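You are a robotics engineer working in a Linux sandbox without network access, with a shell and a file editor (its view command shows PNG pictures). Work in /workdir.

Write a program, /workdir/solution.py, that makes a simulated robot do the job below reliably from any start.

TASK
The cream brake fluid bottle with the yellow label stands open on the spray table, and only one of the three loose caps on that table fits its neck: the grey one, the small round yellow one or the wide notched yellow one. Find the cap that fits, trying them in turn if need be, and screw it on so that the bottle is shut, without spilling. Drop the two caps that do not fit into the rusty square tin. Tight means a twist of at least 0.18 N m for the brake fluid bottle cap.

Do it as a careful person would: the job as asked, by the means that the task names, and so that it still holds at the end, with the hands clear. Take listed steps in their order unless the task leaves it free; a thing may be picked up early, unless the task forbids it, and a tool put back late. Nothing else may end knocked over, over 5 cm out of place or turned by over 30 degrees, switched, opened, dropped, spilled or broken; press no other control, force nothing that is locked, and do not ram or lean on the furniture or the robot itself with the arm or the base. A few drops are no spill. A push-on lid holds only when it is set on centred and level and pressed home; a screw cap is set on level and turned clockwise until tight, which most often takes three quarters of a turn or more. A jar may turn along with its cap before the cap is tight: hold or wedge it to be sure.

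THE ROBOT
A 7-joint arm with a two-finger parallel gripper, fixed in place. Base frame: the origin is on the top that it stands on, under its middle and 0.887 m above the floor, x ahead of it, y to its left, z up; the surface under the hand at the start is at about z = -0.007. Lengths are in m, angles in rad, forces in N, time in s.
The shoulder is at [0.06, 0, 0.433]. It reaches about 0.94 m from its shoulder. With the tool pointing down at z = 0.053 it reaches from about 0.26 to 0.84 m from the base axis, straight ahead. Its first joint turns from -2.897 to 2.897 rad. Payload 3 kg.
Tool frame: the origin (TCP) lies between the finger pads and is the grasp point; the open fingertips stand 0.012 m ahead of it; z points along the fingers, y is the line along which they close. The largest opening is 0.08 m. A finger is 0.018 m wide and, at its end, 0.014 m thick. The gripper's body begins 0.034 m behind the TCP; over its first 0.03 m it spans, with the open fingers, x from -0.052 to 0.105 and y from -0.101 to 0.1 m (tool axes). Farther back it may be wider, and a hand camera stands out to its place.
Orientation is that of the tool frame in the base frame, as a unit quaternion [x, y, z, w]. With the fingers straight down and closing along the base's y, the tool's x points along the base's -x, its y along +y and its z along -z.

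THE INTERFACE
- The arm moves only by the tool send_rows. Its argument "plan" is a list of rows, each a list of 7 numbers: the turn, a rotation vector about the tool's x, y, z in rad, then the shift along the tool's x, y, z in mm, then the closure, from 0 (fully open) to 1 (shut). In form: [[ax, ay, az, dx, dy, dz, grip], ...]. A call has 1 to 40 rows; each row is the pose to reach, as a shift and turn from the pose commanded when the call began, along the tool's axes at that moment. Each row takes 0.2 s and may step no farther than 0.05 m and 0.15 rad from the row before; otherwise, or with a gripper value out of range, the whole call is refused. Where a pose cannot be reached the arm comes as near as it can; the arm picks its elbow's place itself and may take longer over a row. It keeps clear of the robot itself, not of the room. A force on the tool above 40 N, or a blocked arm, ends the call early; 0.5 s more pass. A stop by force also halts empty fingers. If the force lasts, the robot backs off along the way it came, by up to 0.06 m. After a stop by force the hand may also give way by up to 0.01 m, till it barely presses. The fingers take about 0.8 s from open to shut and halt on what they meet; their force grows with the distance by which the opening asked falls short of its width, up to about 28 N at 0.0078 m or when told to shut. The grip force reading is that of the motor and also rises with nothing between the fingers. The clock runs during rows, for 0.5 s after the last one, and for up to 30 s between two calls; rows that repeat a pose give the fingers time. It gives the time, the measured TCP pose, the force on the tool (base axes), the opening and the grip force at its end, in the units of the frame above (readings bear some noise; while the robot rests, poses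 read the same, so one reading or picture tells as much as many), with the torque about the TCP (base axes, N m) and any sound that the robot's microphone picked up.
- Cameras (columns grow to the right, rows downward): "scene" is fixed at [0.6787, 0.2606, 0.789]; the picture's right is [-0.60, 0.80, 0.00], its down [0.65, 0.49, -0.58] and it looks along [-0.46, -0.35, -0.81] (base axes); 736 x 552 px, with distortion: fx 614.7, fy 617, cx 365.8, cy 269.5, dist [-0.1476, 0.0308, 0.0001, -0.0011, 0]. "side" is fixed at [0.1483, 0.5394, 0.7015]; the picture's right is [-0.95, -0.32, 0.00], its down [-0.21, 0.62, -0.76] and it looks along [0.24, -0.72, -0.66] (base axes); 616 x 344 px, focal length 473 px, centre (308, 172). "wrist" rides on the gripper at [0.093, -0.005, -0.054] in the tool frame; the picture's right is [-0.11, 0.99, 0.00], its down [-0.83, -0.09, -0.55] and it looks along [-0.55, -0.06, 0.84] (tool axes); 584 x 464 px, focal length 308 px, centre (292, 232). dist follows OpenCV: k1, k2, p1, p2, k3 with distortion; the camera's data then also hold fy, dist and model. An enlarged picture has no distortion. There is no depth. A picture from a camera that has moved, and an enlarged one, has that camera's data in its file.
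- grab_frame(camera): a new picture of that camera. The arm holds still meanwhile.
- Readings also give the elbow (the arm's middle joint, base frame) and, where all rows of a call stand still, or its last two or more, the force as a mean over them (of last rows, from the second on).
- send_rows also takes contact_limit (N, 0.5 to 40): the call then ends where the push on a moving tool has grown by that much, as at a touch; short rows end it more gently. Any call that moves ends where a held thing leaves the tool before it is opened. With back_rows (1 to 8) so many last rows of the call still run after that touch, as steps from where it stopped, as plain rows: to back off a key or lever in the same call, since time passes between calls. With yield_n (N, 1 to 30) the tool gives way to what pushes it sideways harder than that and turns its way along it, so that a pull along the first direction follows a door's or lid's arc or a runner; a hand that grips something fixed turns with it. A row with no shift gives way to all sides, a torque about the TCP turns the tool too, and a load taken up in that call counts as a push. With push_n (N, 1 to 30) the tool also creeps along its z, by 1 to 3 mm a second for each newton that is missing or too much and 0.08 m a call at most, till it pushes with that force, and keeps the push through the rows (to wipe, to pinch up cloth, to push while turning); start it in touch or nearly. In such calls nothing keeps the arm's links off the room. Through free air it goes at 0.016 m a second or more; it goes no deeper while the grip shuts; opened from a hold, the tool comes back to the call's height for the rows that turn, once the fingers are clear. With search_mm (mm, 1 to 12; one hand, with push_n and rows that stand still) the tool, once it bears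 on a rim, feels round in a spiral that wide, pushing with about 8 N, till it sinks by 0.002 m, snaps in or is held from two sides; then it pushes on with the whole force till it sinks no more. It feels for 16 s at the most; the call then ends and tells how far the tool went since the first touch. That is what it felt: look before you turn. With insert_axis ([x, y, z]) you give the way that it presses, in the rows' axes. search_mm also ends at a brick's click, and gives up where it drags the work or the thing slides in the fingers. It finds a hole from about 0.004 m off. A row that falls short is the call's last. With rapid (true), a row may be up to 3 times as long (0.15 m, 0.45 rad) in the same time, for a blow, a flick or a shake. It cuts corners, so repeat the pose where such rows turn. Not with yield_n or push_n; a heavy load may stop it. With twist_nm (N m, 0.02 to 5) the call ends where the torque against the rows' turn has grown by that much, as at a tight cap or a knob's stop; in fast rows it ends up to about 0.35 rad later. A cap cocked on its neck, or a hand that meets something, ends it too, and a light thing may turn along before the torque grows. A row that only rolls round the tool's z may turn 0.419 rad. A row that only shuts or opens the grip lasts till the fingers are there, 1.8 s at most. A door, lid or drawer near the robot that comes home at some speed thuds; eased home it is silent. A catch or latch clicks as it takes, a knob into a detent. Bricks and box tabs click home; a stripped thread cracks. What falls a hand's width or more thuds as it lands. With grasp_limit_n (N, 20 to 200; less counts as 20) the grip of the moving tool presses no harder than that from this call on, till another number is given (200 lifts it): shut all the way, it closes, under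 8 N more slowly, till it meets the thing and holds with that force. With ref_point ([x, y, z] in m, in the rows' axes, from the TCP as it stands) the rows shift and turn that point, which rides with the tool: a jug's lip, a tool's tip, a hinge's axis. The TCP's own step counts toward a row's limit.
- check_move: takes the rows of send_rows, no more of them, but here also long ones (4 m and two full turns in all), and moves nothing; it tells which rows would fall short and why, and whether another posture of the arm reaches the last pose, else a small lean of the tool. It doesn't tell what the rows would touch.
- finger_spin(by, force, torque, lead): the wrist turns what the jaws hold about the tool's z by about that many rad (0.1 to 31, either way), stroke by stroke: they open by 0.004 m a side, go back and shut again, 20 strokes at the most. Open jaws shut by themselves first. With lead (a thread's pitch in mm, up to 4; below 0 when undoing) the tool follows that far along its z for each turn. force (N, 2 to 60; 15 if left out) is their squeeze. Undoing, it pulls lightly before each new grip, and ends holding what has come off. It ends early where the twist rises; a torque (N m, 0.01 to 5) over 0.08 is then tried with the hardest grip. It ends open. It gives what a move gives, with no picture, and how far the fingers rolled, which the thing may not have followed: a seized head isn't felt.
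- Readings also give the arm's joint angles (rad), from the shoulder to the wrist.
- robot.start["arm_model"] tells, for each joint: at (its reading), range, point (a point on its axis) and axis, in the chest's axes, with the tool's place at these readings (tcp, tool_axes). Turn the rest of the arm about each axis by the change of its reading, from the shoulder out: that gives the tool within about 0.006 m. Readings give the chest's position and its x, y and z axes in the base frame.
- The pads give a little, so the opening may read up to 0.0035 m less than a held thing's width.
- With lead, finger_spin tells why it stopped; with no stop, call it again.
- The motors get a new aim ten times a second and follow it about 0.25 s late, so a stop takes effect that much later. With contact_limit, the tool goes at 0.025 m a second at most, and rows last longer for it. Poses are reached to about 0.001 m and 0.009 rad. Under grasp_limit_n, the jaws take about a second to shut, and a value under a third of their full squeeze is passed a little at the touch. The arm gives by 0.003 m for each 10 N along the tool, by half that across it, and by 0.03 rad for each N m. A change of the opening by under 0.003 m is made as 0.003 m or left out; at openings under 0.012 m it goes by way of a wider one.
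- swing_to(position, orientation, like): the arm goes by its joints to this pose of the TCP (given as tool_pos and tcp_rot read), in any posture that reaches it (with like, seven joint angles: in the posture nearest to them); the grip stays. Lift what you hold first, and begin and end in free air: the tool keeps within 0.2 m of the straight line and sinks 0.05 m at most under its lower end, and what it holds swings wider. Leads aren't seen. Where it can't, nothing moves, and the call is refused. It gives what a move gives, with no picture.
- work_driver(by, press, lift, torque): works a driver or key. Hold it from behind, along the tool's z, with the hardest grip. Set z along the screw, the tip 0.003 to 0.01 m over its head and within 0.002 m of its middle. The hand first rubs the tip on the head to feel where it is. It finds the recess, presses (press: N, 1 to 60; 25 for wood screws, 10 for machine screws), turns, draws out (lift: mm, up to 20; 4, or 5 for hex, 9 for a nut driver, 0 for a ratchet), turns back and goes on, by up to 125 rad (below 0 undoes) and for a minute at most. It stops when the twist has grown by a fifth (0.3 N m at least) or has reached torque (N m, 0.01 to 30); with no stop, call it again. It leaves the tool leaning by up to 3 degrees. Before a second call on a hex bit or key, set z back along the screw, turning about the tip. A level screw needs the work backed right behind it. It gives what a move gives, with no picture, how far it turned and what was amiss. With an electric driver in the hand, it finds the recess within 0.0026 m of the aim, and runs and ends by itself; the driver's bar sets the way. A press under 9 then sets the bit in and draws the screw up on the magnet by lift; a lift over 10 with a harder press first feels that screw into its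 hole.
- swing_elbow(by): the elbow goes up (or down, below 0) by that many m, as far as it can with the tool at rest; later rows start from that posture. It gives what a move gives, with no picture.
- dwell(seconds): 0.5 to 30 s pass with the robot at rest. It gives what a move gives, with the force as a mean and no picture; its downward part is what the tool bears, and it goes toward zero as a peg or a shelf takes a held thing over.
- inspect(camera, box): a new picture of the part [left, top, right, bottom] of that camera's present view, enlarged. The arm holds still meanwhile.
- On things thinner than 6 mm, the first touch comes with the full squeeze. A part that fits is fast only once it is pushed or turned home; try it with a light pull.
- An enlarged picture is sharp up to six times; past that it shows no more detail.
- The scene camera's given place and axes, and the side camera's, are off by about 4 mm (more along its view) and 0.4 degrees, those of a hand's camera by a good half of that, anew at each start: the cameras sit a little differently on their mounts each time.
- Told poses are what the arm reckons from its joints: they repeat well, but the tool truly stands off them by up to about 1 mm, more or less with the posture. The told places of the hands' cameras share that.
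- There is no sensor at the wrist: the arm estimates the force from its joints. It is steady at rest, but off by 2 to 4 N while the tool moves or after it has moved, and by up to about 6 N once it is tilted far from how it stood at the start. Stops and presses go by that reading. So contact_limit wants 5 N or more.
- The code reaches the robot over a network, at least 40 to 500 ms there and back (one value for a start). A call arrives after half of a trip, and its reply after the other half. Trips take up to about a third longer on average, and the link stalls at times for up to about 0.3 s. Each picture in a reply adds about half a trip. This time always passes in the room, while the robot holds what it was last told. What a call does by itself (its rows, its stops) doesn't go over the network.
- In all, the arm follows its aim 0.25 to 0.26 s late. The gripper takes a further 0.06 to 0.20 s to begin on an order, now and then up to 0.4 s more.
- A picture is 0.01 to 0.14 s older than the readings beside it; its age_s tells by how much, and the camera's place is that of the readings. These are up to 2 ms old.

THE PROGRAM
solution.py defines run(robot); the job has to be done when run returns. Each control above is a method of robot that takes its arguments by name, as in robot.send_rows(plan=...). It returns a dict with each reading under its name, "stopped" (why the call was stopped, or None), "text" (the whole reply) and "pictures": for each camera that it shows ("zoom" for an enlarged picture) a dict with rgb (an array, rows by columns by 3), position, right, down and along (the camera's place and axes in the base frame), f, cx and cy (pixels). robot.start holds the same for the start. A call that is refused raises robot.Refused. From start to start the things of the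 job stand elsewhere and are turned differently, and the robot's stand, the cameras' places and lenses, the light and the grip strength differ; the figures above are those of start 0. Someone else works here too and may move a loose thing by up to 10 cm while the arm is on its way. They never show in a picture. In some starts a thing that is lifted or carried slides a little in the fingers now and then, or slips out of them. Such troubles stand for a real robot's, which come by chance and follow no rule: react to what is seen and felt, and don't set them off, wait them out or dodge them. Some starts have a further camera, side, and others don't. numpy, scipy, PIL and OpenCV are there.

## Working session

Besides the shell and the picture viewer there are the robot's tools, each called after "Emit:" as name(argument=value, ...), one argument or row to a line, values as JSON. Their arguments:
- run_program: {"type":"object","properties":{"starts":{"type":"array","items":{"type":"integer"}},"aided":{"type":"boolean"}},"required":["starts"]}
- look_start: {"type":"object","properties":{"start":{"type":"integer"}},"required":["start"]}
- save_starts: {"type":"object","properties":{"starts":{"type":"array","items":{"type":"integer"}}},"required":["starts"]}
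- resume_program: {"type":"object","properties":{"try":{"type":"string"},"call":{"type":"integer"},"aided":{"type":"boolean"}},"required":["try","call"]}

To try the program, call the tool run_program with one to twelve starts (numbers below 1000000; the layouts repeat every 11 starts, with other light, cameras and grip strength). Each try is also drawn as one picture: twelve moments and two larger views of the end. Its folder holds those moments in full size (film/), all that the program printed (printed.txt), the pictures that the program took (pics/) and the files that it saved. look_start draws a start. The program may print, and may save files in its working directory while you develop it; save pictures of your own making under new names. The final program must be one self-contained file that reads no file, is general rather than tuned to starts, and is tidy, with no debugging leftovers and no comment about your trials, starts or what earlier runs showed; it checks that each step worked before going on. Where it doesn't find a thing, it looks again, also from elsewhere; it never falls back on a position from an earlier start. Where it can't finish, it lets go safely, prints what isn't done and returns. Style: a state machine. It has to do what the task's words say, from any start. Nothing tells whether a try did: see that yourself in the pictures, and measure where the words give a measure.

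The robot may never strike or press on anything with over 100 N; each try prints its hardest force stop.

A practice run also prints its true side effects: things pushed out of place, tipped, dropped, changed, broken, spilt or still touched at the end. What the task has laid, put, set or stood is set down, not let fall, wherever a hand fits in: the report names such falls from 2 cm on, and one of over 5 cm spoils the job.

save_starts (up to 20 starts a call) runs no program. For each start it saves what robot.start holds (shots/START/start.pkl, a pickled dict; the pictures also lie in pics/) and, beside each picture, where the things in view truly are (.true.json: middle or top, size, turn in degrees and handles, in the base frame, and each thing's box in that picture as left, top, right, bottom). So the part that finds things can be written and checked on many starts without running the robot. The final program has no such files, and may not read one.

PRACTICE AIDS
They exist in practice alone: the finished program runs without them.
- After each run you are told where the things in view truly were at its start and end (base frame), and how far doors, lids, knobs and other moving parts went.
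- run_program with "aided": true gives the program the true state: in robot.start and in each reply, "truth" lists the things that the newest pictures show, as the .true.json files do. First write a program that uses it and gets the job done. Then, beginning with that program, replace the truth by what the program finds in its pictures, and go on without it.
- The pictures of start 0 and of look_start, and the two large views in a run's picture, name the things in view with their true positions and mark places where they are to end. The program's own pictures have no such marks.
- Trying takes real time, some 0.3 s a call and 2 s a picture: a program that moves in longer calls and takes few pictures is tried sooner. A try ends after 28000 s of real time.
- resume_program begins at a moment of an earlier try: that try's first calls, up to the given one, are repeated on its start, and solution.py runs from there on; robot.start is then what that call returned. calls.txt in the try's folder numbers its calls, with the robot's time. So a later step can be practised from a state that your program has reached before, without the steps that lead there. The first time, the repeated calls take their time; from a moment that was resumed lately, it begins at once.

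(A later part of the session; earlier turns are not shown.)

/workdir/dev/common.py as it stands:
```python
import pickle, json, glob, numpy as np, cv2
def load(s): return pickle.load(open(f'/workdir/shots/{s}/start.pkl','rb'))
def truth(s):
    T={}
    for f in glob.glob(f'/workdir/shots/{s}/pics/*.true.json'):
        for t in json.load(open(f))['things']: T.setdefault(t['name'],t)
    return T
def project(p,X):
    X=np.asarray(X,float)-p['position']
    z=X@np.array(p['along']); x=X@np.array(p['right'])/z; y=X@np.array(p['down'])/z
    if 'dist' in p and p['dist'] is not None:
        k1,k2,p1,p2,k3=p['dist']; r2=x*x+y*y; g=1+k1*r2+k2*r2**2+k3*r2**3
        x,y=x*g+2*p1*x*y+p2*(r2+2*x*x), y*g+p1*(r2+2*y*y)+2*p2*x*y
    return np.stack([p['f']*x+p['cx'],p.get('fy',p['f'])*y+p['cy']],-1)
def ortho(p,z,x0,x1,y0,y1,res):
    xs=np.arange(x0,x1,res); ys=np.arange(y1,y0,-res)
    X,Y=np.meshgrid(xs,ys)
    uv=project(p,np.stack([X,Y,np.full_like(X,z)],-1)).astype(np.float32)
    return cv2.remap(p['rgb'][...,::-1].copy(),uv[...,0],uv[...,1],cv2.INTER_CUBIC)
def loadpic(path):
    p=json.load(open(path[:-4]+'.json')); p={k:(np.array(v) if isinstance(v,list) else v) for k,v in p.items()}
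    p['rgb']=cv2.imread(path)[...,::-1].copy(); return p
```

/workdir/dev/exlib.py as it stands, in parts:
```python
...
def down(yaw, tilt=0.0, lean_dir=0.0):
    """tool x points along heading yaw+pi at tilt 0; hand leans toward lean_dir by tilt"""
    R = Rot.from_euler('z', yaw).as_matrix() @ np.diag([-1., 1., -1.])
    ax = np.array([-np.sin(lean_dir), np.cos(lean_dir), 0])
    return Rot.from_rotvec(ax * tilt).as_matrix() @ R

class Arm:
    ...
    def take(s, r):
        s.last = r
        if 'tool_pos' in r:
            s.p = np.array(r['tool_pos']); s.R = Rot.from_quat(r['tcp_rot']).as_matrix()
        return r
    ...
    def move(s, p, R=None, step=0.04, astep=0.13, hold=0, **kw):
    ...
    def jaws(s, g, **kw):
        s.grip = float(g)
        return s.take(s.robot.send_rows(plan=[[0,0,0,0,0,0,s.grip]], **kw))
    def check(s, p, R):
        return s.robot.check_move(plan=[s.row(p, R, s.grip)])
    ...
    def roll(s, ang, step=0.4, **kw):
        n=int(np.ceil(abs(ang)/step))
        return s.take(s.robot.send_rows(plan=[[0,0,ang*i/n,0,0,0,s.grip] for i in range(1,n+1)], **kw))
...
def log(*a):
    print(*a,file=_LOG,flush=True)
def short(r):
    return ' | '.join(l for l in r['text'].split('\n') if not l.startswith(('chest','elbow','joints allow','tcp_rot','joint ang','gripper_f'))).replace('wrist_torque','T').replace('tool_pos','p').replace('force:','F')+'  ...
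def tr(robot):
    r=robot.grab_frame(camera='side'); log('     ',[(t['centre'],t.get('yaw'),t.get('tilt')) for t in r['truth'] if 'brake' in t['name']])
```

```bash
cd /workdir; cat runs/006*/log.txt
```

```text
clock: 45.0 | p: [0.4477, -0.2865, 0.1461] | F [-0.9, 1.3, -0.2] | mean F [-0.97, 1.01, -0.21] | T: [0.06, -0.16, 0.02] | opening: 0.0326 q7 -2.257
      [([0.448, -0.286, 0.068], -94.0, 0), ([0.447, -0.286, 0.138], 88.0, 0)]
push clock: 47.3 | p: [0.4487, -0.2871, 0.1462] | F [-6.6, 5.0, 20.8] | mean F [-6.49, 4.66, 18.66] | T: [0.27, 0.08, 0.15] | opening: 0.0326 q7 -2.251
      [([0.448, -0.287, 0.068], -95.0, 0), ([0.448, -0.287, 0.138], 88.0, 0)]
turn clock: 49.0 | p: [0.4497, -0.2879, 0.1459] | F [-1.3, 3.9, 17.5] | T: [0.19, -0.08, 0.12] | opening: 0.0326 q7 -2.000
      [([0.45, -0.288, 0.068], -98.0, 0), ([0.45, -0.288, 0.138], 71.0, 0)]
turn clock: 50.6 | p: [0.4499, -0.2886, 0.1456] | F [-0.2, -0.2, 16.6] | T: [0.07, 0.02, 0.05] | opening: 0.0326 q7 -1.754
      [([0.45, -0.288, 0.068], -99.0, 0), ([0.45, -0.288, 0.138], 54.0, 0)]
turn clock: 52.3 | p: [0.4496, -0.2889, 0.1455] | F [-3.0, 1.8, 20.3] | T: [0.07, 0.06, 0.19] | opening: 0.0326 q7 -1.504
      [([0.45, -0.289, 0.068], -108.0, 0), ([0.45, -0.289, 0.137], 36.0, 0)]
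turn clock: 54.0 | p: [0.449, -0.2893, 0.1453] | F [-1.4, 0.8, 18.3] | T: [0.11, -0.01, -0.02] | opening: 0.0326 q7 -1.260
      [([0.449, -0.289, 0.068], -125.0, 0), ([0.449, -0.289, 0.137], 19.0, 0)]
turn clock: 55.6 | p: [0.4499, -0.2892, 0.1452] | F [-0.9, 1.1, 23.7] | T: [-0.08, -0.15, 0.16] | opening: 0.0326 q7 -1.016
      [([0.45, -0.289, 0.068], -141.0, 0), ([0.45, -0.289, 0.137], 3.0, 0)]
turn clock: 57.3 | p: [0.4495, -0.2889, 0.1452] | F [-0.8, 0.6, 22.2] | T: [0.07, 0.01, 0.14] | opening: 0.0326 q7 -0.752
      [([0.45, -0.289, 0.068], -158.0, 0), ([0.45, -0.289, 0.137], -15.0, 0)]
turn clock: 59.0 | p: [0.4495, -0.2886, 0.1455] | F [-1.5, 2.0, 23.4] | T: [0.14, -0.09, 0.12] | opening: 0.0326 q7 -0.499
      [([0.45, -0.289, 0.068], -174.0, 0), ([0.45, -0.289, 0.137], -32.0, 0)]
turn clock: 60.6 | p: [0.4497, -0.2889, 0.1455] | F [-1.5, -0.1, 18.2] | T: [0.15, -0.19, 0.18] | opening: 0.0326 q7 -0.244
      [([0.45, -0.289, 0.068], 169.0, 0), ([0.45, -0.289, 0.137], -49.0, 0)]
turn clock: 62.3 | p: [0.4494, -0.2894, 0.1454] | F [0.0, 0.4, 22.7] | T: [-0.15, 0.0, 0.2] | opening: 0.0326 q7 0.016
      [([0.449, -0.29, 0.068], 152.0, 0), ([0.449, -0.29, 0.137], -67.0, 0)]
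turn clock: 64.0 | p: [0.4495, -0.2888, 0.1454] | F [0.0, 1.9, 19.4] | T: [-0.13, -0.07, 0.09] | opening: 0.0326 q7 0.278
      [([0.449, -0.289, 0.068], 135.0, 0), ([0.449, -0.289, 0.137], -84.0, 0)]
turn clock: 65.6 | p: [0.4492, -0.2892, 0.1454] | F [-0.7, -0.6, 19.9] | T: [-0.25, -0.04, 0.2] | opening: 0.0326 q7 0.538
      [([0.449, -0.289, 0.068], 118.0, 0), ([0.449, -0.289, 0.137], -101.0, 0)]
turn clock: 67.3 | p: [0.4489, -0.289, 0.1453] | F [0.1, -0.9, 20.6] | T: [-0.17, -0.04, 0.12] | opening: 0.0326 q7 0.803
      [([0.449, -0.289, 0.068], 101.0, 0), ([0.449, -0.289, 0.137], -118.0, 0)]
turn clock: 69.0 | p: [0.4493, -0.2888, 0.1453] | F [-0.4, 0.5, 19.7] | T: [0.08, -0.25, 0.14] | opening: 0.0326 q7 1.070
      [([0.449, -0.289, 0.068], 84.0, 0), ([0.449, -0.289, 0.137], -135.0, 0)]
turn clock: 70.7 | p: [0.4495, -0.2888, 0.1451] | F [0.1, 2.7, 16.1] | T: [-0.27, -0.08, 0.0] | opening: 0.0326 q7 1.337
      [([0.449, -0.289, 0.068], 67.0, 0), ([0.449, -0.289, 0.137], -152.0, 0)]
```

```bash
cd /workdir; cat > dev/ex4.py <<'E'

def run(robot):
    a = Arm(robot); D=[]
    def rec(tag,r): D.append((tag,r['clock'],r['joint angles'],r['force'],r['wrist_torque'],r['tool_pos'],r['tcp_rot']))
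    for k in range(8): rec('rest',a.take(robot.dwell(seconds=0.5)))
    log(a.last['text'])
    a.roll(-0.3)
    for k in range(8): rec('rest2',a.take(robot.dwell(seconds=2)))
    for rep in range(2):
        for k in range(25): rec('fw',a.roll(0.04))
        for k in range(25): rec('bw',a.roll(-0.04))
    for k in range(25): rec('tiny',a.roll(0.008))
    for k in range(10): rec('still',a.take(robot.send_rows(plan=[[0,0,0,0,0,0,0]]*3)))
    log(a.last['text'])
    for k in range(20): rec('z',a.take(robot.send_rows(plan=[[0,0,0,0,0,1,0]])))
    for k in range(8): rec('fwbig',a.roll(0.6,0.06)); rec('bwbig',a.roll(-0.6,0.06))
    pickle.dump(D,open('D.pkl','wb'))
    log(robot.grab_frame(camera='wrist')['text'])
E
cat dev/exlib.py dev/ex4.py > solution.py; python3 -c "import matplotlib; print(matplotlib.__version__)"
```

```text
Traceback (most recent call last):
  File "<string>", line 1, in <module>
    import matplotlib; print(matplotlib.__version__)
    ^^^^^^^^^^^^^^^^^
ModuleNotFoundError: No module named 'matplotlib'
```

Emit:
run_program(
  starts=[7],
  aided=true,
)

```text
start 7: the program ran to its end; ended at 195 s after 189 calls; force stops 0; side effects: none; picture: runs/007_start7/film.png
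truly, at the start (base frame, m): brake fluid bottle middle [0.448, -0.285, 0.068], turned -83.0 degrees; reservoir cap middle [0.277, -0.153, 0.002], turned -41.0 degrees; rusty brush tin middle [0.49, -0.016, 0.058], turned 104.0 degrees; oil filler cap middle [0.294, 0.035, 0.005], turned 7.0 degrees; brake fluid bottle cap middle [0.301, -0.254, 0.002], turned -43.0 degrees
truly, at the end (base frame, m): brake fluid bottle middle [0.448, -0.285, 0.068], turned -83.0 degrees; reservoir cap middle [0.277, -0.153, 0.002], turned -41.0 degrees; rusty brush tin middle [0.49, -0.016, 0.058], turned 104.0 degrees; oil filler cap middle [0.294, 0.035, 0.005], turned 7.0 degrees; brake fluid bottle cap middle [0.301, -0.254, 0.002], turned -43.0 degrees
```

```bash
cd /workdir; cat runs/007*/log.txt | grep -v chest | tr '\n' '|'; python3 -c "
import pickle,itertools,glob
D=pickle.load(open(glob.glob('runs/007*/D.pkl')[0],'rb'))
print()
for t,g in itertools.groupby(D,lambda d:d[0].replace('fwbig','big').replace('bwbig','big')):
    g=list(g); print(t,g[0][2][6],g[-1][2][6],'Tz',[int(round(100*d[4][2])) for d in g])
    if t in('z','rest2','tiny'): print('   Fz',[d[3][2] for d in g])
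    if t=='tiny': print([d[2][6] for d in g])
"
```

```text
clock: 8.6|tool_pos: [0.4622, -0.1483, 0.4072]|tcp_rot: [0.0, 1.0, 0.0, 0.0]|force: [0.0, 0.0, -0.1]|mean force: [0.04, 0.05, -0.07]|wrist_torque: [0.01, 0.0, 0.0]|opening: 0.08|gripper_force: 0.0|joint angles: [-0.211, -0.335, -0.138, 2.491, -0.054, 0.983, -0.311]|elbow: [0.0322, -0.0061, 0.758]|clock: 137.9|tool_pos: [0.4616, -0.1481, 0.4066]|tcp_rot: [-0.052, 0.999, 0.0, -0.002]|force: [-0.2, -0.9, -0.7]|mean force: [-0.06, -0.91, -0.61]|wrist_torque: [0.15, 0.02, 0.12]|opening: 0.08|gripper_force: 0.1|joint angles: [-0.187, -0.333, -0.161, 2.491, -0.065, 0.986, -0.407]|elbow: [0.0308, -0.0081, 0.7578]|joints allow a turn about the tool's z of: [2.618, -4.014]|taken|
rest -0.311 -0.311 Tz [0, 0, 0, 1, 0, -1, -1, 0]
rest2 -0.597 -0.597 Tz [1, 1, 1, 1, 1, 0, -2, 1]
   Fz [-0.3, -0.5, -0.5, -0.4, -0.3, -0.4, -0.5, -0.2]
fw -0.559 0.358 Tz [1, -1, -1, -6, 4, 4, 2, 0, -8, 9, 9, 8, 5, -5, 6, 18, 20, -6, -4, 2, 9, 15, 6, 6, 12]
bw 0.319 -0.597 Tz [0, -4, -11, 10, 9, -5, -11, 2, 2, 17, 7, 2, -2, 10, 13, 6, 20, 3, -4, 6, 13, -2, -2, -4, 15]
fw -0.559 0.36 Tz [3, -4, -10, -7, 3, -1, -2, 31, 5, 12, 11, 7, 3, -4, -7, 6, 6, 14, 11, 11, -3, 5, 3, 4, -6]
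bw 0.326 -0.592 Tz [11, 2, 18, 12, 15, 1, 6, 19, 18, -8, 2, 13, 9, -12, 2, 10, 4, 16, 14, 23, 10, 24, 7, -7, 2]
tiny -0.59 -0.407 Tz [1, 7, 7, 3, 0, -4, -3, -11, -8, -8, -5, -7, -1, -8, 4, 7, 3, 10, 7, 7, 9, 8, 11, 9, 11]
   Fz [0.6, 0.0, 0.1, -0.3, -0.5, -0.4, -0.4, -0.5, -0.3, -0.3, 0.0, 0.0, -0.8, -0.3, -1.5, -0.8, -1.5, -1.6, -1.1, -1.3, -0.8, -0.9, -0.7, -0.2, -0.6]
[-0.59, -0.583, -0.574, -0.565, -0.557, -0.548, -0.539, -0.531, -0.524, -0.515, -0.506, -0.506, -0.497, -0.49, -0.482, -0.473, -0.464, -0.456, -0.449, -0.44, -0.431, -0.422, -0.414, -0.414, -0.407]
still -0.407 -0.407 Tz [11, 12, 10, 10, 9, 10, 11, 12, 12, 12]
z -0.407 -0.407 Tz [12, 13, 8, -3, -2, 7, 8, 11, 9, 1, -4, -6, -5, -7, 0, -4, -5, 1, 14, 14]
   Fz [-0.6, -0.1, 0.4, 0.8, 0.4, 0.7, 0.4, -0.4, -0.4, 0.3, 0.8, 1.2, 0.3, 1.0, 0.5, 0.2, 0.1, 0.0, 0.1, 0.2]
big 0.175 -0.405 Tz [1, 7, -9, -4, 5, 10, 17, 1, 5, 7, 16, 6, 12, -1, 9, 20]
```

```bash
cd /workdir; cat > dev/ex5.py <<'E'

def run(robot):
    a = Arm(robot)
    p=a.p.copy()
    def series(tag,n=24,**kw):
        T=[];F=[]
        for k in range(n):
            r=a.roll(0.06,0.03,**kw); T.append(r['wrist_torque']); F.append(r['force'])
            if r['stopped']: log(r['stopped'])
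        log(tag,'T',np.mean(T,0).round(3),np.std(T,0).round(3),'F',np.mean(F,0).round(1),np.std(F,0).round(1),a.p); tr(robot)
    a.jaws(0.4)
    a.roll(-5.5)
    series('free')
    a.roll(-1.3)
    a.move(p)
    log(short(a.jaws(1))); tr(robot)
    for push in (10,20,30):
        r=a.take(robot.send_rows(plan=[[0,0,0,0,0,0,1]]*8,push_n=push)); log('push',short(r))
        series(push,push_n=push)
    r=a.take(robot.send_rows(plan=[[0,0,0,0,0,0,1]]*10,push_n=1)); log('push',short(r))
    p=a.p.copy()
    log(short(a.jaws(0.4))); tr(robot)
    a.roll(-3)
    series('free')
    a.move(p)
    r=a.take(robot.finger_spin(by=1.0,force=30,torque=0.3,lead=3)); log(short(r)); tr(robot)
E
cat dev/exlib.py dev/ex5.py > solution.py
```

```text
(no output)
```

Emit:
resume_program(
  try="004_start7",
  call=36,
  aided=true,
)

```text
start 7: the program ran to its end; ended at 184 s after 141 calls; force stops 0; side effects: the hand isn't clear of brake fluid; picture: runs/008_start7/film.png
truly, at the start (base frame, m): brake fluid bottle middle [0.448, -0.285, 0.068], turned -83.0 degrees; reservoir cap middle [0.277, -0.153, 0.002], turned -41.0 degrees; rusty brush tin middle [0.49, -0.016, 0.058], turned 104.0 degrees; oil filler cap middle [0.294, 0.035, 0.005], turned 7.0 degrees; brake fluid bottle cap middle [0.301, -0.254, 0.002], turned -43.0 degrees
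truly, at the end (base frame, m): brake fluid bottle middle [0.448, -0.286, 0.068], turned 12.0 degrees; reservoir cap middle [0.277, -0.153, 0.002], turned -41.0 degrees; rusty brush tin middle [0.49, -0.016, 0.058], turned 104.0 degrees; oil filler cap middle [0.294, 0.035, 0.005], turned 7.0 degrees; brake fluid bottle cap middle [0.448, -0.286, 0.137], turned 143.0 degrees; waxing sponge middle [0.245, -0.406, 0.013]; sanding block middle [0.676, -0.433, 0.01], turned 175.0 degrees; primer foam pad middle [0.045, -0.414, 0.013]
```

```bash
cd /workdir; cat runs/008*/log.txt
```

```text
free T [ 0.036 -0.176  0.033] [0.113 0.101 0.073] F [-0.3  0.5 -0.6] [0.6 0.6 0.8] [ 0.4483 -0.2851  0.1427]
      [([0.448, -0.286, 0.068], -94.0, 0), ([0.448, -0.286, 0.138], 88.0, 0)]
clock: 70.3 | p: [0.4481, -0.2858, 0.1459] | F [-0.8, 0.3, 0.3] | mean F [-0.79, 0.79, 0.33] | T: [-0.03, -0.2, 0.06] | opening: 0.0326 q7 -2.546
      [([0.448, -0.286, 0.068], -94.0, 0), ([0.448, -0.286, 0.138], 88.0, 0)]
push clock: 72.6 | p: [0.4484, -0.2859, 0.1459] | F [-3.8, 1.8, 10.0] | mean F [-3.32, 2.04, 9.65] | T: [0.17, -0.07, 0.01] | opening: 0.0326 q7 -2.545
10 T [ 0.135 -0.057  0.092] [0.099 0.107 0.076] F [-1.1  0.4  9.9] [1.5 1.2 1.3] [ 0.4487 -0.2868  0.1455]
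      [([0.448, -0.287, 0.068], -145.0, 0), ([0.448, -0.287, 0.138], 6.0, 0)]
push clock: 98.1 | p: [0.4488, -0.2868, 0.1455] | F [-6.5, 3.2, 19.1] | mean F [-6.43, 3.15, 19.23] | T: [0.24, -0.15, 0.07] | opening: 0.0326 q7 -1.344
20 T [ 0.06  -0.042  0.219] [0.135 0.131 0.089] F [-0.9  0.6 20.3] [1.1 1.1 1.3] [ 0.45   -0.2872  0.1452]
      [([0.45, -0.287, 0.068], 141.0, 0), ([0.45, -0.287, 0.137], -77.0, 0)]
push clock: 123.8 | p: [0.4501, -0.2872, 0.1452] | F [-4.4, 3.2, 29.3] | mean F [-4.36, 3.02, 29.22] | T: [-0.05, -0.11, 0.23] | opening: 0.0326 q7 -0.126
30 T [0.048 0.025 0.316] [0.146 0.119 0.062] F [-1.5  0.4 30.3] [1.3 1.6 1.3] [ 0.4501 -0.2885  0.1448]
      [([0.45, -0.288, 0.068], 70.0, 0), ([0.45, -0.288, 0.137], -159.0, 0)]
push clock: 149.7 | p: [0.4481, -0.2865, 0.1449] | F [1.7, -0.5, 1.5] | mean F [1.42, -0.89, 3.11] | T: [0.11, -0.09, -0.07] | opening: 0.0326 q7 1.138
clock: 150.7 | p: [0.4472, -0.2862, 0.1448] | F [1.1, 0.7, -0.9] | mean F [1.35, 0.38, -0.35] | T: [0.2, -0.07, -0.06] | opening: 0.0477 q7 1.138
      [([0.447, -0.286, 0.068], 70.0, 0), ([0.447, -0.286, 0.137], -160.0, 0)]
free T [ 0.089 -0.115  0.038] [0.099 0.094 0.076] F [-0.   0.2 -0.4] [0.5 0.7 0.7] [ 0.4476 -0.2856  0.1443]
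      [([0.447, -0.286, 0.068], 70.0, 0), ([0.447, -0.286, 0.137], -160.0, 0)]
clock: 183.8 | p: [0.4482, -0.287, 0.1452] | F [-0.1, 1.2, -0.3] | mean F [-0.28, 1.13, -0.13] | T: [-0.1, -0.19, 0.09] | opening: 0.0512 | fingers rolled: 0.995 | strokes: 1 q7 0.702
      [([0.448, -0.286, 0.068], 12.0, 0), ([0.448, -0.286, 0.137], 143.0, 0)]
```

```bash
cd /workdir; cat > dev/ex6.py <<'E'

def run(robot):
    a = Arm(robot); out=[]
    cam=robot.start['pictures']['scene']
    def proj(p,X):
        X=X-p['position']; z=X@p['along']; x=X@p['right']/z; y=X@p['down']/z
        g=1+p['dist'][0]*(x*x+y*y)
        return p['f']*x*g+p['cx'],p['f']*y*g+p['cy'],z
    P=np.array([0.45,-0.1,0.28])
    v=P+[0,0,0.06]-cam['position']; v/=np.linalg.norm(v)
    z=np.array([0,0,-1.]); z-=v*(z@v); z/=np.linalg.norm(z)
    for name,R in (('y',np.c_[np.cross(-v,z),-v,z]),('x',np.c_[-v,np.cross(z,-v),z]),('-x',np.c_[v,np.cross(z,v),z]),('-y',np.c_[np.cross(v,z),v,z])):
        try:
            r=a.take(robot.swing_to(position=P.tolist(),orientation=Rot.from_matrix(R).as_quat().tolist())); log(name,short(r),r['joint angles'])
        except robot.Refused as e:
            log(name,'refused',e); continue
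        u,w,d=proj(cam,a.p-0.07*a.R[:,2]); h=cam['f']*0.125/d
        r=robot.inspect(camera='scene',box=[int(max(0,u-1.33*h)),int(max(0,w-h)),int(u+1.33*h),int(w+h)])
        out.append((name,a.p,a.R,r['pictures']['zoom']))
    pickle.dump(out,open('D.pkl','wb'))
E
cat dev/exlib.py dev/ex6.py > solution.py
```

```text
(no output)
```

Emit:
run_program(
  starts=[7],
  aided=true,
)

```text
start 7: the program ran to its end; ended at 11 s after 8 calls; force stops 0; side effects: none; picture: runs/009_start7/film.png
truly, at the start (base frame, m): brake fluid bottle middle [0.448, -0.285, 0.068], turned -83.0 degrees; reservoir cap middle [0.277, -0.153, 0.002], turned -41.0 degrees; rusty brush tin middle [0.49, -0.016, 0.058], turned 104.0 degrees; oil filler cap middle [0.294, 0.035, 0.005], turned 7.0 degrees; brake fluid bottle cap middle [0.301, -0.254, 0.002], turned -43.0 degrees
truly, at the end (base frame, m): brake fluid bottle middle [0.448, -0.285, 0.068], turned -83.0 degrees; reservoir cap middle [0.277, -0.153, 0.002], turned -41.0 degrees; rusty brush tin middle [0.49, -0.016, 0.058], turned 104.0 degrees; oil filler cap middle [0.294, 0.035, 0.005], turned 7.0 degrees; brake fluid bottle cap middle [0.301, -0.254, 0.002], turned -43.0 degrees
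```

```bash
cd /workdir; cat runs/009*/log.txt; cd dev; cat > o3.py <<'E'
from common import *
D=pickle.load(open(glob.glob('../runs/009*/D.pkl')[0],'rb'))
ims=[]
for name,p,R,pic in D:
    a=np.arange(-0.13,0.13,0.0004); z=np.arange(-0.17,0.03,0.0004); A,Z=np.meshgrid(a,z)
    ax=R[:,0] if 'y' in name else R[:,1]
    off={'x':0.087*R[:,0],'-x':-0.05*R[:,0]}.get(name,0)
    uv=project(pic,p+off+A[...,None]*ax+Z[...,None]*R[:,2]).astype(np.float32)
    im=cv2.remap(pic['rgb'][...,::-1].copy(),uv[...,0],uv[...,1],cv2.INTER_CUBIC)
    im=(255*(im/255.)**0.7).astype(np.uint8)
    for k in range(0,650,25): im[::4,k]=(0,255,0)
    for k in range(0,500,25): im[k,::4]=(0,255,0)
    im[425,:]=(0,0,255); im[:,325]=(0,0,255); im[175,::2]=(0,0,255);im[::2,575]=(0,0,255);im[::2,75]=(0,0,255); cv2.putText(im,name,(5,30),0,1,(255,255,0),2)
    ims.append(im[:500,:650])
cv2.imwrite('o.png',np.vstack([np.hstack(ims[:2]),np.hstack(ims[2:])]))
E
python3 o3.py
```

```text
y clock: 1.5 | p: [0.4501, -0.0994, 0.28] | F [1.1, 0.4, 0.0] | T: [-0.03, 0.02, 0.12] | opening: 0.08 q7 -0.360 [0.215, -0.18, -0.567, 2.707, 0.513, 0.62, -0.36]
x clock: 4.3 | p: [0.45, -0.0996, 0.2801] | F [0.1, -1.5, -1.7] | T: [0.28, -0.25, 0.16] | opening: 0.08 q7 1.096 [-0.497, -0.148, 0.161, 2.69, 0.675, 0.684, 1.096]
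-x clock: 8.0 | p: [0.4503, -0.0992, 0.2798] | F [-0.3, 0.3, 0.3] | T: [0.02, -0.23, 0.2] | opening: 0.08 q7 -0.778 [1.005, -1.293, -1.543, 2.632, -1.138, 1.054, -0.778]
-y clock: 11.2 | p: [0.45, -0.0996, 0.2805] | F [0.2, 0.8, -0.4] | T: [0.11, -0.07, 0.07] | opening: 0.08 q7 -2.517 [0.981, -0.967, -1.522, 2.663, -0.867, 0.808, -2.517]
```

View /workdir/dev/o.png

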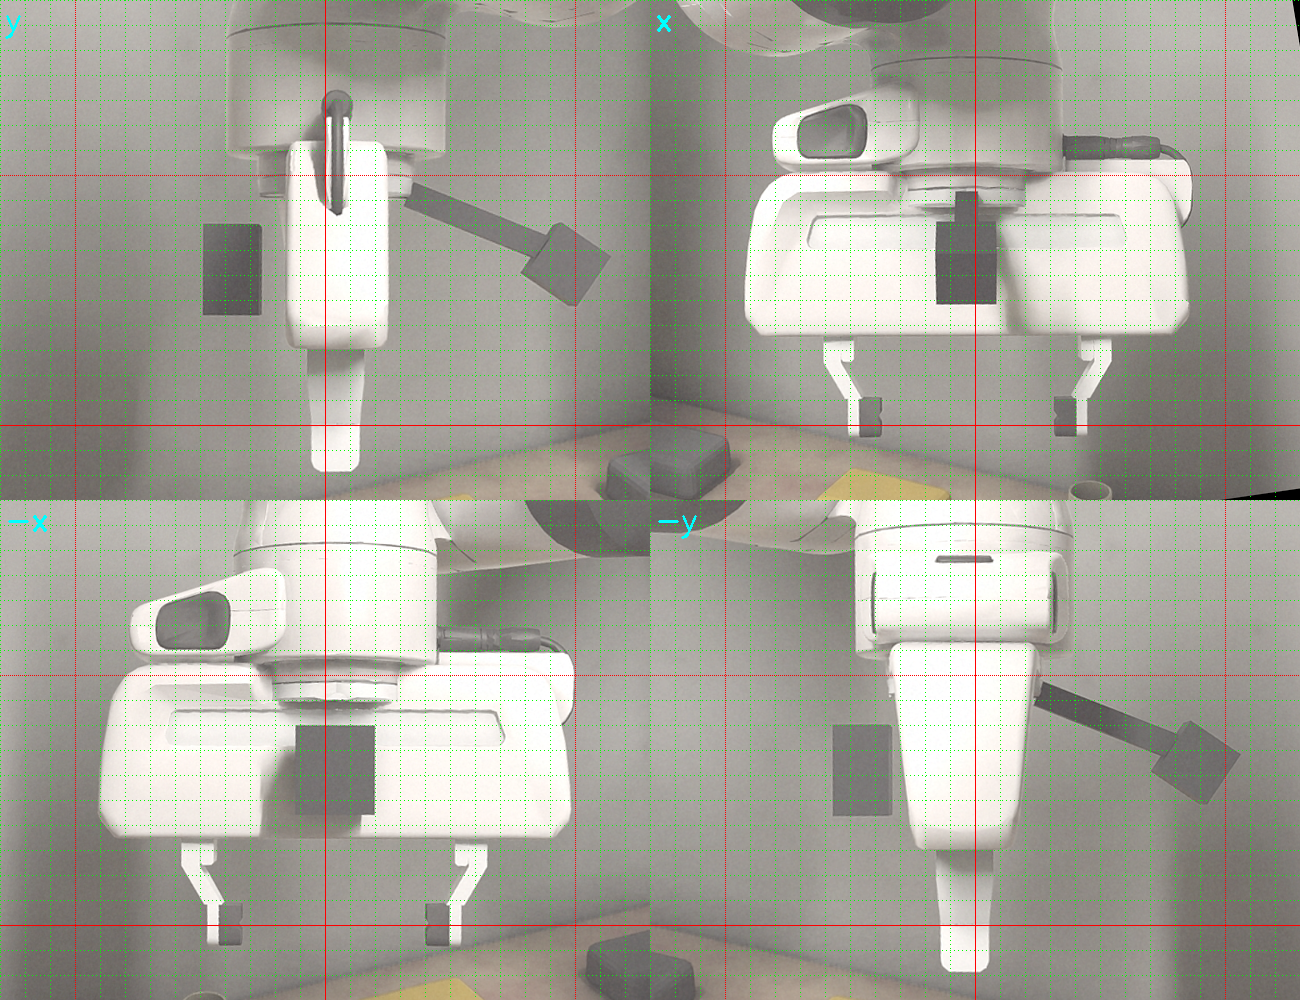

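```bash
mkdir -p /workdir/src; cd /workdir/src; cat > 00_head.py <<'E'
"""Cap the brake fluid bottle and drop the two other caps into the tin."""
import itertools
from dataclasses import dataclass

import cv2
import numpy as np
from scipy import ndimage
from scipy.optimize import least_squares
from scipy.spatial.transform import Rotation

UP = np.array([0.0, 0.0, 1.0])


def unit(v):
    return v / np.maximum(np.linalg.norm(v, axis=-1, keepdims=True), 1e-12)


def dot(a, b):
    return np.sum(a * b, axis=-1)


def heading(angle):
    """Level unit vector(s) at this angle from the base's x."""
    return np.stack([np.cos(angle), np.sin(angle), np.zeros_like(angle, float)], axis=-1)


def turn(rotvec):
    return Rotation.from_rotvec(rotvec).as_matrix()


def rotvec(matrix):
    return Rotation.from_matrix(matrix).as_rotvec()


def hand_down(camera_side, lean=0.0, lean_to=0.0):
    """Tool axes with the fingers down and the camera on the given side, then leant over."""
    upright = turn(UP * camera_side) @ np.diag([1.0, -1.0, -1.0])
    return turn(heading(lean_to + np.pi / 2) * lean) @ upright

E
cat > 10_kin.py <<'E'

# ---------------------------------------------------------------- the arm's kinematics and shape

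SHOULDER = np.array([0.06, 0.0, 0.433])
UPPER_ARM, ELBOW_OFFSET, FOREARM, WRIST_OFFSET, HAND_LENGTH = 0.316, 0.0825, 0.384, 0.088, 0.207
JOINT_LOW = np.array([-2.862, -1.728, -2.862, 0.105, -2.862, -0.576, -3.648])
JOINT_HIGH = np.array([2.862, 1.728, 2.862, 3.025, 2.862, 3.124, 2.077])


def link_frames(q):
    """Origins (n, 7, 3) and axes (n, 7, 3, 3) of the links; z is the joint's axis, the last is the tool."""
    q = np.atleast_2d(q)
    steps = [  # from one link to the next: offset, axes at a joint angle of zero
        (SHOULDER, np.eye(3)),
        ((0, 0, 0), [[1, 0, 0], [0, 0, 1], [0, -1, 0]]),
        ((0, -UPPER_ARM, 0), [[1, 0, 0], [0, 0, -1], [0, 1, 0]]),
        ((ELBOW_OFFSET, 0, 0), [[1, 0, 0], [0, 0, 1], [0, -1, 0]]),
        ((-ELBOW_OFFSET, -FOREARM, 0), [[1, 0, 0], [0, 0, -1], [0, 1, 0]]),
        ((0, 0, 0), [[1, 0, 0], [0, 0, 1], [0, -1, 0]]),
        ((-WRIST_OFFSET, -HAND_LENGTH, 0), [[1, 0, 0], [0, 0, -1], [0, 1, 0]]),
    ]
    origin, axes = np.zeros((len(q), 3)), np.broadcast_to(np.eye(3), (len(q), 3, 3))
    origins, frames = [], []
    for (offset, zero), angle in zip(steps, q.T):
        origin = origin + axes @ np.asarray(offset, float)
        x, y, z = np.moveaxis(axes @ np.asarray(zero, float), -1, 0)
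        cos, sin = np.cos(angle)[:, None], np.sin(angle)[:, None]
        axes = np.stack([x * cos + y * sin, y * cos - x * sin, z], axis=-1)
        origins.append(origin)
        frames.append(axes)
    return np.stack(origins, axis=1), np.stack(frames, axis=1)


def postures(place, axes, count=120):
    """All joint vectors (n, 7), sampled along the last joint's range, that put the tool at this pose."""
    def angle(a, b, axis):
        return np.arctan2(dot(np.cross(a, b), axis), dot(a, b))

    q7 = np.tile(np.linspace(JOINT_LOW[6], JOINT_HIGH[6], count), 4)
    side = np.repeat([1.0, -1.0, 1.0, -1.0], count)
    flip = np.repeat([1.0, 1.0, -1.0, -1.0], count)
    x6 = np.outer(np.cos(q7), axes[:, 0]) - np.outer(np.sin(q7), axes[:, 1])
    z6 = np.cross(axes[:, 2], x6)
    reach = place - HAND_LENGTH * axes[:, 2] + WRIST_OFFSET * x6 - SHOULDER
    span = np.linalg.norm(reach, axis=1)
    upper, lower = np.hypot(UPPER_ARM, ELBOW_OFFSET), np.hypot(FOREARM, ELBOW_OFFSET)
    with np.errstate(invalid="ignore", divide="ignore"):
        bend = np.arccos((span ** 2 + lower ** 2 - upper ** 2) / (2 * span * lower))
        bend += np.arctan2(ELBOW_OFFSET, FOREARM)
        ahead, across = reach @ axes[:, 2], -dot(reach, x6)
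        q6 = np.arctan2(across, ahead) + side * np.arccos(span * np.cos(bend) / np.hypot(ahead, across))
    z5 = np.outer(np.cos(q6), axes[:, 2]) - np.sin(q6)[:, None] * x6
    z4 = unit(np.cross(reach, z5))
    x4 = np.cross(z4, z5)
    elbow = reach - FOREARM * z5 + ELBOW_OFFSET * x4
    z3 = (UPPER_ARM * elbow - ELBOW_OFFSET * np.cross(z4, elbow)) / upper ** 2
    q1 = np.arctan2(flip * z3[:, 1], flip * z3[:, 0])
    q2 = flip * np.arccos(np.clip(z3[:, 2], -1, 1))
    q = np.stack([q1, q2, angle(heading(q1 + np.pi / 2), z4, z3), angle(z3, z5, z4), angle(z4, z6, z5),
                  (q6 + np.pi) % (2 * np.pi) - np.pi, q7], axis=1)
    return q[np.all((q >= JOINT_LOW) & (q <= JOINT_HIGH), axis=1)]


def follow(q, place, axes, steps):
    """Postures (steps, n, 7) of least joint travel as the tool goes straight from postures q to a pose."""
    q = np.atleast_2d(q)
    path = []
    for left in range(steps, 0, -1):
        origins, frames = link_frames(q)
        aim = origins[:, 6] + (place - origins[:, 6]) / left
        aim_axes = turn(rotvec(axes @ frames[:, 6].swapaxes(1, 2)) / left) @ frames[:, 6]
        for _ in range(2):
            spin = frames[..., 2]
            jacobian = np.concatenate([np.cross(spin, origins[:, 6:] - origins), spin], axis=2)
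            error = np.hstack([aim - origins[:, 6], rotvec(aim_axes @ frames[:, 6].swapaxes(1, 2))])
            gram = jacobian.swapaxes(1, 2) @ jacobian + 1e-5 * np.eye(6)
            q = q + (jacobian @ np.linalg.solve(gram, error[..., None]))[..., 0]
            origins, frames = link_frames(q)
        path.append(q)
    return np.array(path)

E
cd ../dev; cat > t1.py <<'E'
exec(open('../src/00_head.py').read()); exec(open('../src/10_kin.py').read())
from common import *
import re
np.set_printoptions(precision=4,suppress=True,linewidth=200)
for s in (0,1,11,19):
    d=load(s); q=np.array(d['joint angles']); o,f=link_frames(q)
    R=Rotation.from_quat(d['tcp_rot']).as_matrix()
    print(o[0,6]-d['tool_pos'],rotvec(f[0,6].T@R),o[0,3]-d['elbow'])
    Q=postures(o[0,6],f[0,6],600); o2,f2=link_frames(Q); print(len(Q),abs(o2[:,6]-o[0,6]).max(),abs(f2[:,6]-f[0,6]).max(),abs(Q-q).max(1).min())
L=[l for l in open('../runs/004_start7/printed.txt') if 'joint angles' in l]
Q=[load(7)['joint angles']]+[eval(re.search(r'joint angles: (\[.*?\])',l).group(1)) for l in L]
for a,b in zip(Q,Q[1:]):
    a=np.array(a);b=np.array(b)
    if abs(a-b).max()<0.1: continue
    o,f=link_frames(b); print(b-a, follow(a,o[0,6],f[0,6],10)[-1,0]-b)
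E
python3 t1.py
```

```text
[-0.0001 -0.0002  0.0004] [-0.0008  0.0006 -0.0002] [ 0.0001  0.0001 -0.0003]
372 1.4988010832439613e-15 3.0106125925577487e-15 0.00635452264571551
[-0.0001 -0.0004  0.0002] [-0.0005 -0.      0.0015] [ 0.0006 -0.0005 -0.0002]
329 6.106226635438361e-16 1.1102230246251565e-15 0.005332616542679691
[-0.0001 -0.     -0.0002] [-0.0013  0.0008  0.0015] [0.0003 0.0003 0.0001]
360 9.43689570931383e-16 1.887379141862766e-15 0.001971260610281498
[0.0002 0.0001 0.0003] [ 0.0005  0.0003 -0.0008] [ 0.0003 -0.0001 -0.0006]
213 2.7200464103316335e-15 5.6066262743570405e-15 0.006063061485631183
[-0.025  0.304 -0.265  0.167  0.021 -0.472 -0.902] [-0.0016  0.      0.0016  0.      0.0001 -0.     -0.0001]
[-0.499  0.429  0.454  0.11   0.565 -0.539 -0.607] [ 0.0188  0.0018 -0.0037 -0.0074  0.0695  0.0052 -0.0542]
[-0.129  0.279  0.099 -0.113 -0.043 -0.176 -0.002] [-0.0019  0.0007  0.0052 -0.0019  0.0181 -0.0001 -0.0158]
[ 0.569 -0.792 -0.666  0.262 -0.519  0.551  0.447] [ 0.0702 -0.0015 -0.0729 -0.     -0.0099  0.0002  0.0069]
[ 0.073  0.299  0.15  -0.43   0.271  0.161 -0.012] [ 0.009   0.0009 -0.0084 -0.0002  0.0053  0.0005 -0.0038]
[ 0.102  0.017 -0.082 -0.003  0.108  0.     0.426] [ 0.007   0.0012 -0.006  -0.0005  0.0071  0.0012 -0.0051]
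[ 0.103  0.021 -0.091 -0.011  0.096  0.026  0.427] [ 0.0055  0.0013 -0.0048 -0.0005  0.0056  0.0013 -0.0039]
[ 0.092  0.025 -0.08  -0.01   0.103  0.023  0.433] [ 0.0077  0.0022 -0.0068 -0.0008  0.0078  0.0023 -0.0054]
[ 0.091  0.031 -0.082 -0.011  0.091  0.029  0.431] [ 0.0063  0.0023 -0.0057 -0.0007  0.0065  0.0023 -0.0044]
[ 0.085  0.037 -0.079 -0.012  0.089  0.039  0.445] [ 0.0063  0.0029 -0.0058 -0.0008  0.0065  0.0029 -0.0042]
[ 0.079  0.04  -0.075 -0.01   0.08   0.042  0.449] [ 0.0064  0.0036 -0.006  -0.0009  0.0067  0.0035 -0.0042]
[ 0.068  0.044 -0.064 -0.011  0.081  0.045  0.448] [ 0.0047  0.0032 -0.0045 -0.0006  0.005   0.0031 -0.003 ]
[ 0.059  0.045 -0.058 -0.009  0.071  0.042  0.456] [ 0.0059  0.0047 -0.0057 -0.0008  0.0064  0.0046 -0.0036]
```

```bash
cd /workdir/src; cat > 11_shape.py <<'E'

def balls(link, radius, xs, ys, zs):
    return [(link, x, y, z, radius) for x, y, z in itertools.product(xs, ys, zs)]


def rod(link, radius, start, end, count):
    return [(link, *centre, radius) for centre in np.linspace(start, end, count)]


def arm_shape(camera_place, camera_along, opening):
    """The arm as balls (link, x, y, z, radius); the wrist camera is given in the tool frame."""
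    camera = camera_place - 0.015 * camera_along
    pads = np.array([-1.0, 1.0]) * (opening / 2 + 0.007)
    knuckles = np.array([-1.0, 1.0]) * (opening / 2 + 0.018)
    return np.array(
        rod(0, 0.058, (0, 0, -0.19), (0, -0.02, -0.08), 4) + rod(0, 0.056, (0, -0.04, -0.04), (0, -0.075, 0), 3)
        + rod(1, 0.056, (0, 0, 0.075), (0, -0.04, 0.04), 3) + rod(1, 0.057, (0, -0.08, 0.02), (0, -0.19, 0), 4)
        + rod(2, 0.057, (0, 0, -0.1), (0.0825, 0.055, 0), 5)
        + rod(3, 0.057, (0, 0, -0.055), (-0.0825, -0.1, 0), 5)
        + rod(4, 0.055, (0, 0, -0.25), (0, 0.01, -0.21), 2) + rod(4, 0.04, (0, 0.05, -0.17), (0, 0.075, -0.13), 2)
        + balls(4, 0.026, (-0.014, 0.014), (0.09,), (-0.11, -0.08, -0.05)) + balls(4, 0.05, (0,), (0.04, 0.08), (0,))
        + rod(5, 0.048, (0, 0, 0), (-0.088, 0.01, 0), 4) + balls(5, 0.047, (-0.088,), (-0.025, 0.04), (0,))
        + balls(6, 0.047, (0,), (0,), (-0.16, -0.135))
        + balls(6, 0.018, (-0.027, 0.027), (-0.015, 0.015), (-0.12,))
        + balls(6, 0.02, (-0.018, 0.018), (-0.05, -0.072), (-0.125,))
        + balls(6, 0.012, (0,), (0.06, 0.08, 0.095), (-0.108,))
        + balls(6, 0.025, (0,), np.linspace(-0.078, 0.078, 7), (-0.083,))
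        + balls(6, 0.012, (-0.008, 0.008), np.linspace(-0.092, 0.092, 13), (-0.045,))
        + balls(6, 0.012, (-0.01, 0.01), (-0.092, 0.092), (-0.063,))
        + balls(6, 0.02, (-0.036,), (0,), (-0.063,))
        + balls(6, 0.002, (-0.051,), (-0.015, 0, 0.015), (-0.045, -0.079))
        + rod(6, 0.008, (0.035, 0, -0.09), camera, 6) + [(6, *camera, 0.02)]
        + balls(6, 0.011, (0,), knuckles, (-0.026,)) + balls(6, 0.01, (0,), (pads + knuckles) / 2, (-0.012,))
        + balls(6, 0.003, (-0.007, 0.007), np.r_[pads - 0.004, pads + 0.004], (-0.003, 0.009)))

E
cd ../dev; cat > src.py <<'E'
import glob
for _f in sorted(glob.glob('/workdir/src/*.py')): exec(compile(open(_f).read(),_f,'exec'))
np.set_printoptions(precision=4,suppress=True,linewidth=200)
E
cat > t2.py <<'E'
from src import *
from common import *
ims=[]
for s,cam in ((12,'scene'),(0,'scene'),(4,'side'),(10,'scene')):
    d=load(s); q=np.array(d['joint angles']); o,f=link_frames(q); w=d['pictures']['wrist']
    S=arm_shape(f[0,6].T@(w['position']-o[0,6]),f[0,6].T@w['along'],0.08); L=S[:,0].astype(int)
    C=o[0,L]+np.einsum('nij,nj->ni',f[0,L],S[:,1:4])
    p=d['pictures'][cam]; im=p['rgb'][...,::-1].copy(); m=np.zeros(im.shape[:2],np.uint8)
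    dirs=unit(np.random.randn(300,3))
    for c,r in zip(C,S[:,4]):
        cv2.fillConvexPoly(m,cv2.convexHull(project(p,c+r*dirs).astype(np.int32)),1)
    im[cv2.morphologyEx(m,cv2.MORPH_GRADIENT,np.ones((2,2)))>0]=(0,0,255)
    ims.append(cv2.resize(im,(600,450)))
print(len(S))
cv2.imwrite('o.png',np.vstack([np.hstack(ims[:2]),np.hstack(ims[2:])]))
E
python3 t2.py
```

```text
126
```

View /workdir/dev/o.png

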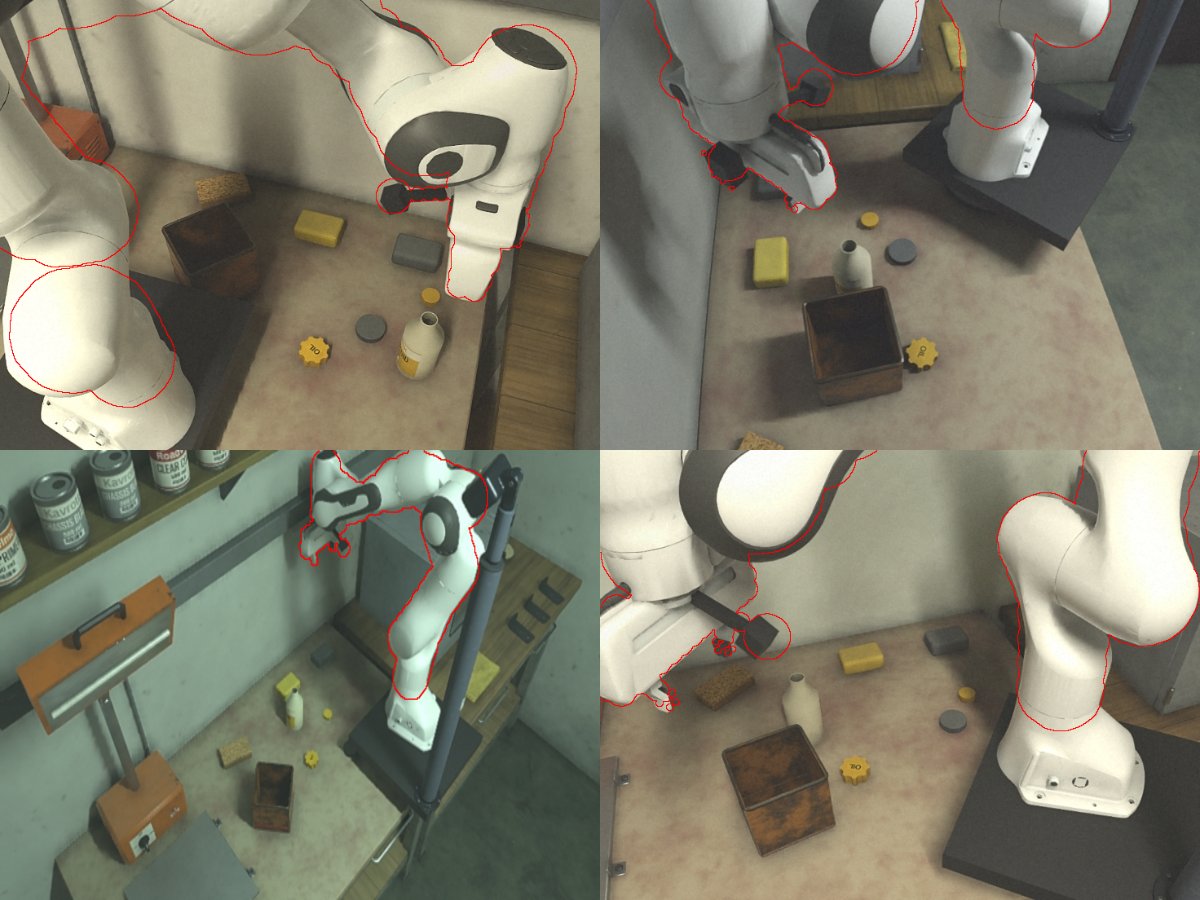

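```bash
cd /workdir/src; python3 - <<'E'
s=open('11_shape.py').read()
s=s.replace('''def arm_shape(camera_place, camera_along, opening):
    """The arm as balls (link, x, y, z, radius); the wrist camera is given in the tool frame."""
    camera = camera_place - 0.015 * camera_along
''','''def arm_shape(opening):
    """The arm and hand as balls (link, x, y, z, radius)."""
    camera = np.array([0.0925, 0.0, -0.065])
    housing = camera + 0.0075 * np.array(list(itertools.product((-1, 1), repeat=3))) @ turn([0, 0.6, 0])
''').replace("[(6, *camera, 0.02)]","[(6, *corner, 0.006) for corner in housing]")
s+='''
def box_gap(points, centre, half, yaw=0.0):
    """Signed distance from points to an upright box."""
    over = np.abs((points - centre) @ turn(UP * yaw)) - half
    return np.linalg.norm(np.maximum(over, 0), axis=-1) + np.minimum(over.max(axis=-1), 0)


def column_gap(points, centre, radius, top):
    """Signed distance from points to an upright cylinder that reaches up to top."""
    out = np.hypot(points[..., 0] - centre[0], points[..., 1] - centre[1]) - radius
    above = points[..., 2] - top
    return np.hypot(np.maximum(out, 0), np.maximum(above, 0)) + np.minimum(np.maximum(out, above), 0)


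def stand_gap(points):
    """Distance to the robot's own plate, pedestal, base and camera post."""
    flare = np.interp(points[..., 2], (0.1, 0.24), (0.074, 0.057))
    return np.minimum.reduce([
        box_gap(points, (-0.021, 0.046, 0.085), (0.171, 0.174, 0.015)),
        column_gap(points, SHOULDER, flare, 0.25),
        box_gap(points, (0.0, 0.0, 0.12), (0.09, 0.09, 0.04)),
        column_gap(points, (0.0, 0.0), 0.11, 0.07),
        column_gap(points, (-0.163, 0.173), 0.03, 1.3)])

'''
open('11_shape.py','w').write(s)
E
cd ../dev; cat > ex7.py <<'E'

def run(robot):
    a = Arm(robot); D=[]
    a.move([0.40,0.08,0.30], down(0.0,0.5)); a.jaws(0.15)
    def ok(p,R):
        t=a.check(p,R)['text']; return 'every row' in t or 'another posture' in t
    for y in (0.0,0.038,0.1,0.187):
      for yaw,tilt,z in ((0,50,0.012),(0,45,0.025),(0,35,0.012),(3.1,20,0.012),(3.1,0,0.012),(0,0,0.012),(0.5,45,0.025)):
        R=down(yaw,np.radians(tilt),0); lo,hi=0.12,0.312
        for k in range(6):
            m=(lo+hi)/2
            if ok([m,y,z],R): hi=m
            else: lo=m
        D.append((y,yaw,tilt,np.array([hi,y,z]),R)); log(y,yaw,tilt,z,hi)
    pickle.dump(D,open('D.pkl','wb'))
E
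cd ..; cat dev/exlib.py dev/ex7.py > solution.py
cat > dev/t3.py <<'E'
from src import *
from common import *
D=pickle.load(open(glob.glob('../runs/010*/D.pkl')[0],'rb'))
S=arm_shape(0.068); L=S[:,0].astype(int)
for y,yaw,tilt,p,R in D:
    Q=postures(p,R,360)
    if not len(Q): print(y,yaw,tilt,p,'none'); continue
    o,f=link_frames(Q); C=o[:,L]+np.einsum('mnij,nj->mni',f[:,L],S[:,1:4])
    g=stand_gap(C)-S[:,4]
    gh=g[0,L==6]; ga=g[:,(L>=2)&(L<6)].min(1)
    A=L<=1; B=(L>=5)|((L==4)&(S[:,3]>-0.2))
    gs=(np.linalg.norm(C[:,A,None]-C[:,None,B],axis=-1)-S[A,4][:,None]-S[B,4]).min((1,2))
    k=np.argmax(np.minimum(ga,gs))
    print(yaw,tilt,p,'hand %.4f'%gh.min(),S[L==6][gh.argmin(),1:4],'arm %.3f self %.3f'%(ga[k],gs[k]),Q[k].round(2))
E
```

```text
(no output)
```

Emit:
run_program(
  starts=[3],
  aided=true,
)

```text
start 3: the program ran to its end; ended at 17 s after 170 calls; force stops 0; side effects: none; picture: runs/010_start3/film.png
truly, at the start (base frame, m): brake fluid bottle middle [0.343, 0.085, 0.07], turned 113.0 degrees; reservoir cap middle [0.186, -0.022, 0.005], turned -45.0 degrees; rusty brush tin middle [0.18, 0.338, 0.06], turned -144.0 degrees; oil filler cap middle [0.323, 0.195, 0.008], turned -99.0 degrees
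truly, at the end (base frame, m): brake fluid bottle middle [0.343, 0.085, 0.07], turned 113.0 degrees; reservoir cap middle [0.186, -0.022, 0.005], turned -45.0 degrees; rusty brush tin middle [0.18, 0.338, 0.06], turned -144.0 degrees; oil filler cap middle [0.323, 0.195, 0.008], turned -99.0 degrees; waxing sponge middle [0.5, 0.149, 0.015]; primer foam pad middle [0.483, -0.05, 0.015]; brake fluid bottle cap middle [0.273, -0.014, 0.005], turned -64.0 degrees; sanding block middle [0.497, 0.392, 0.013], turned -42.0 degrees
```

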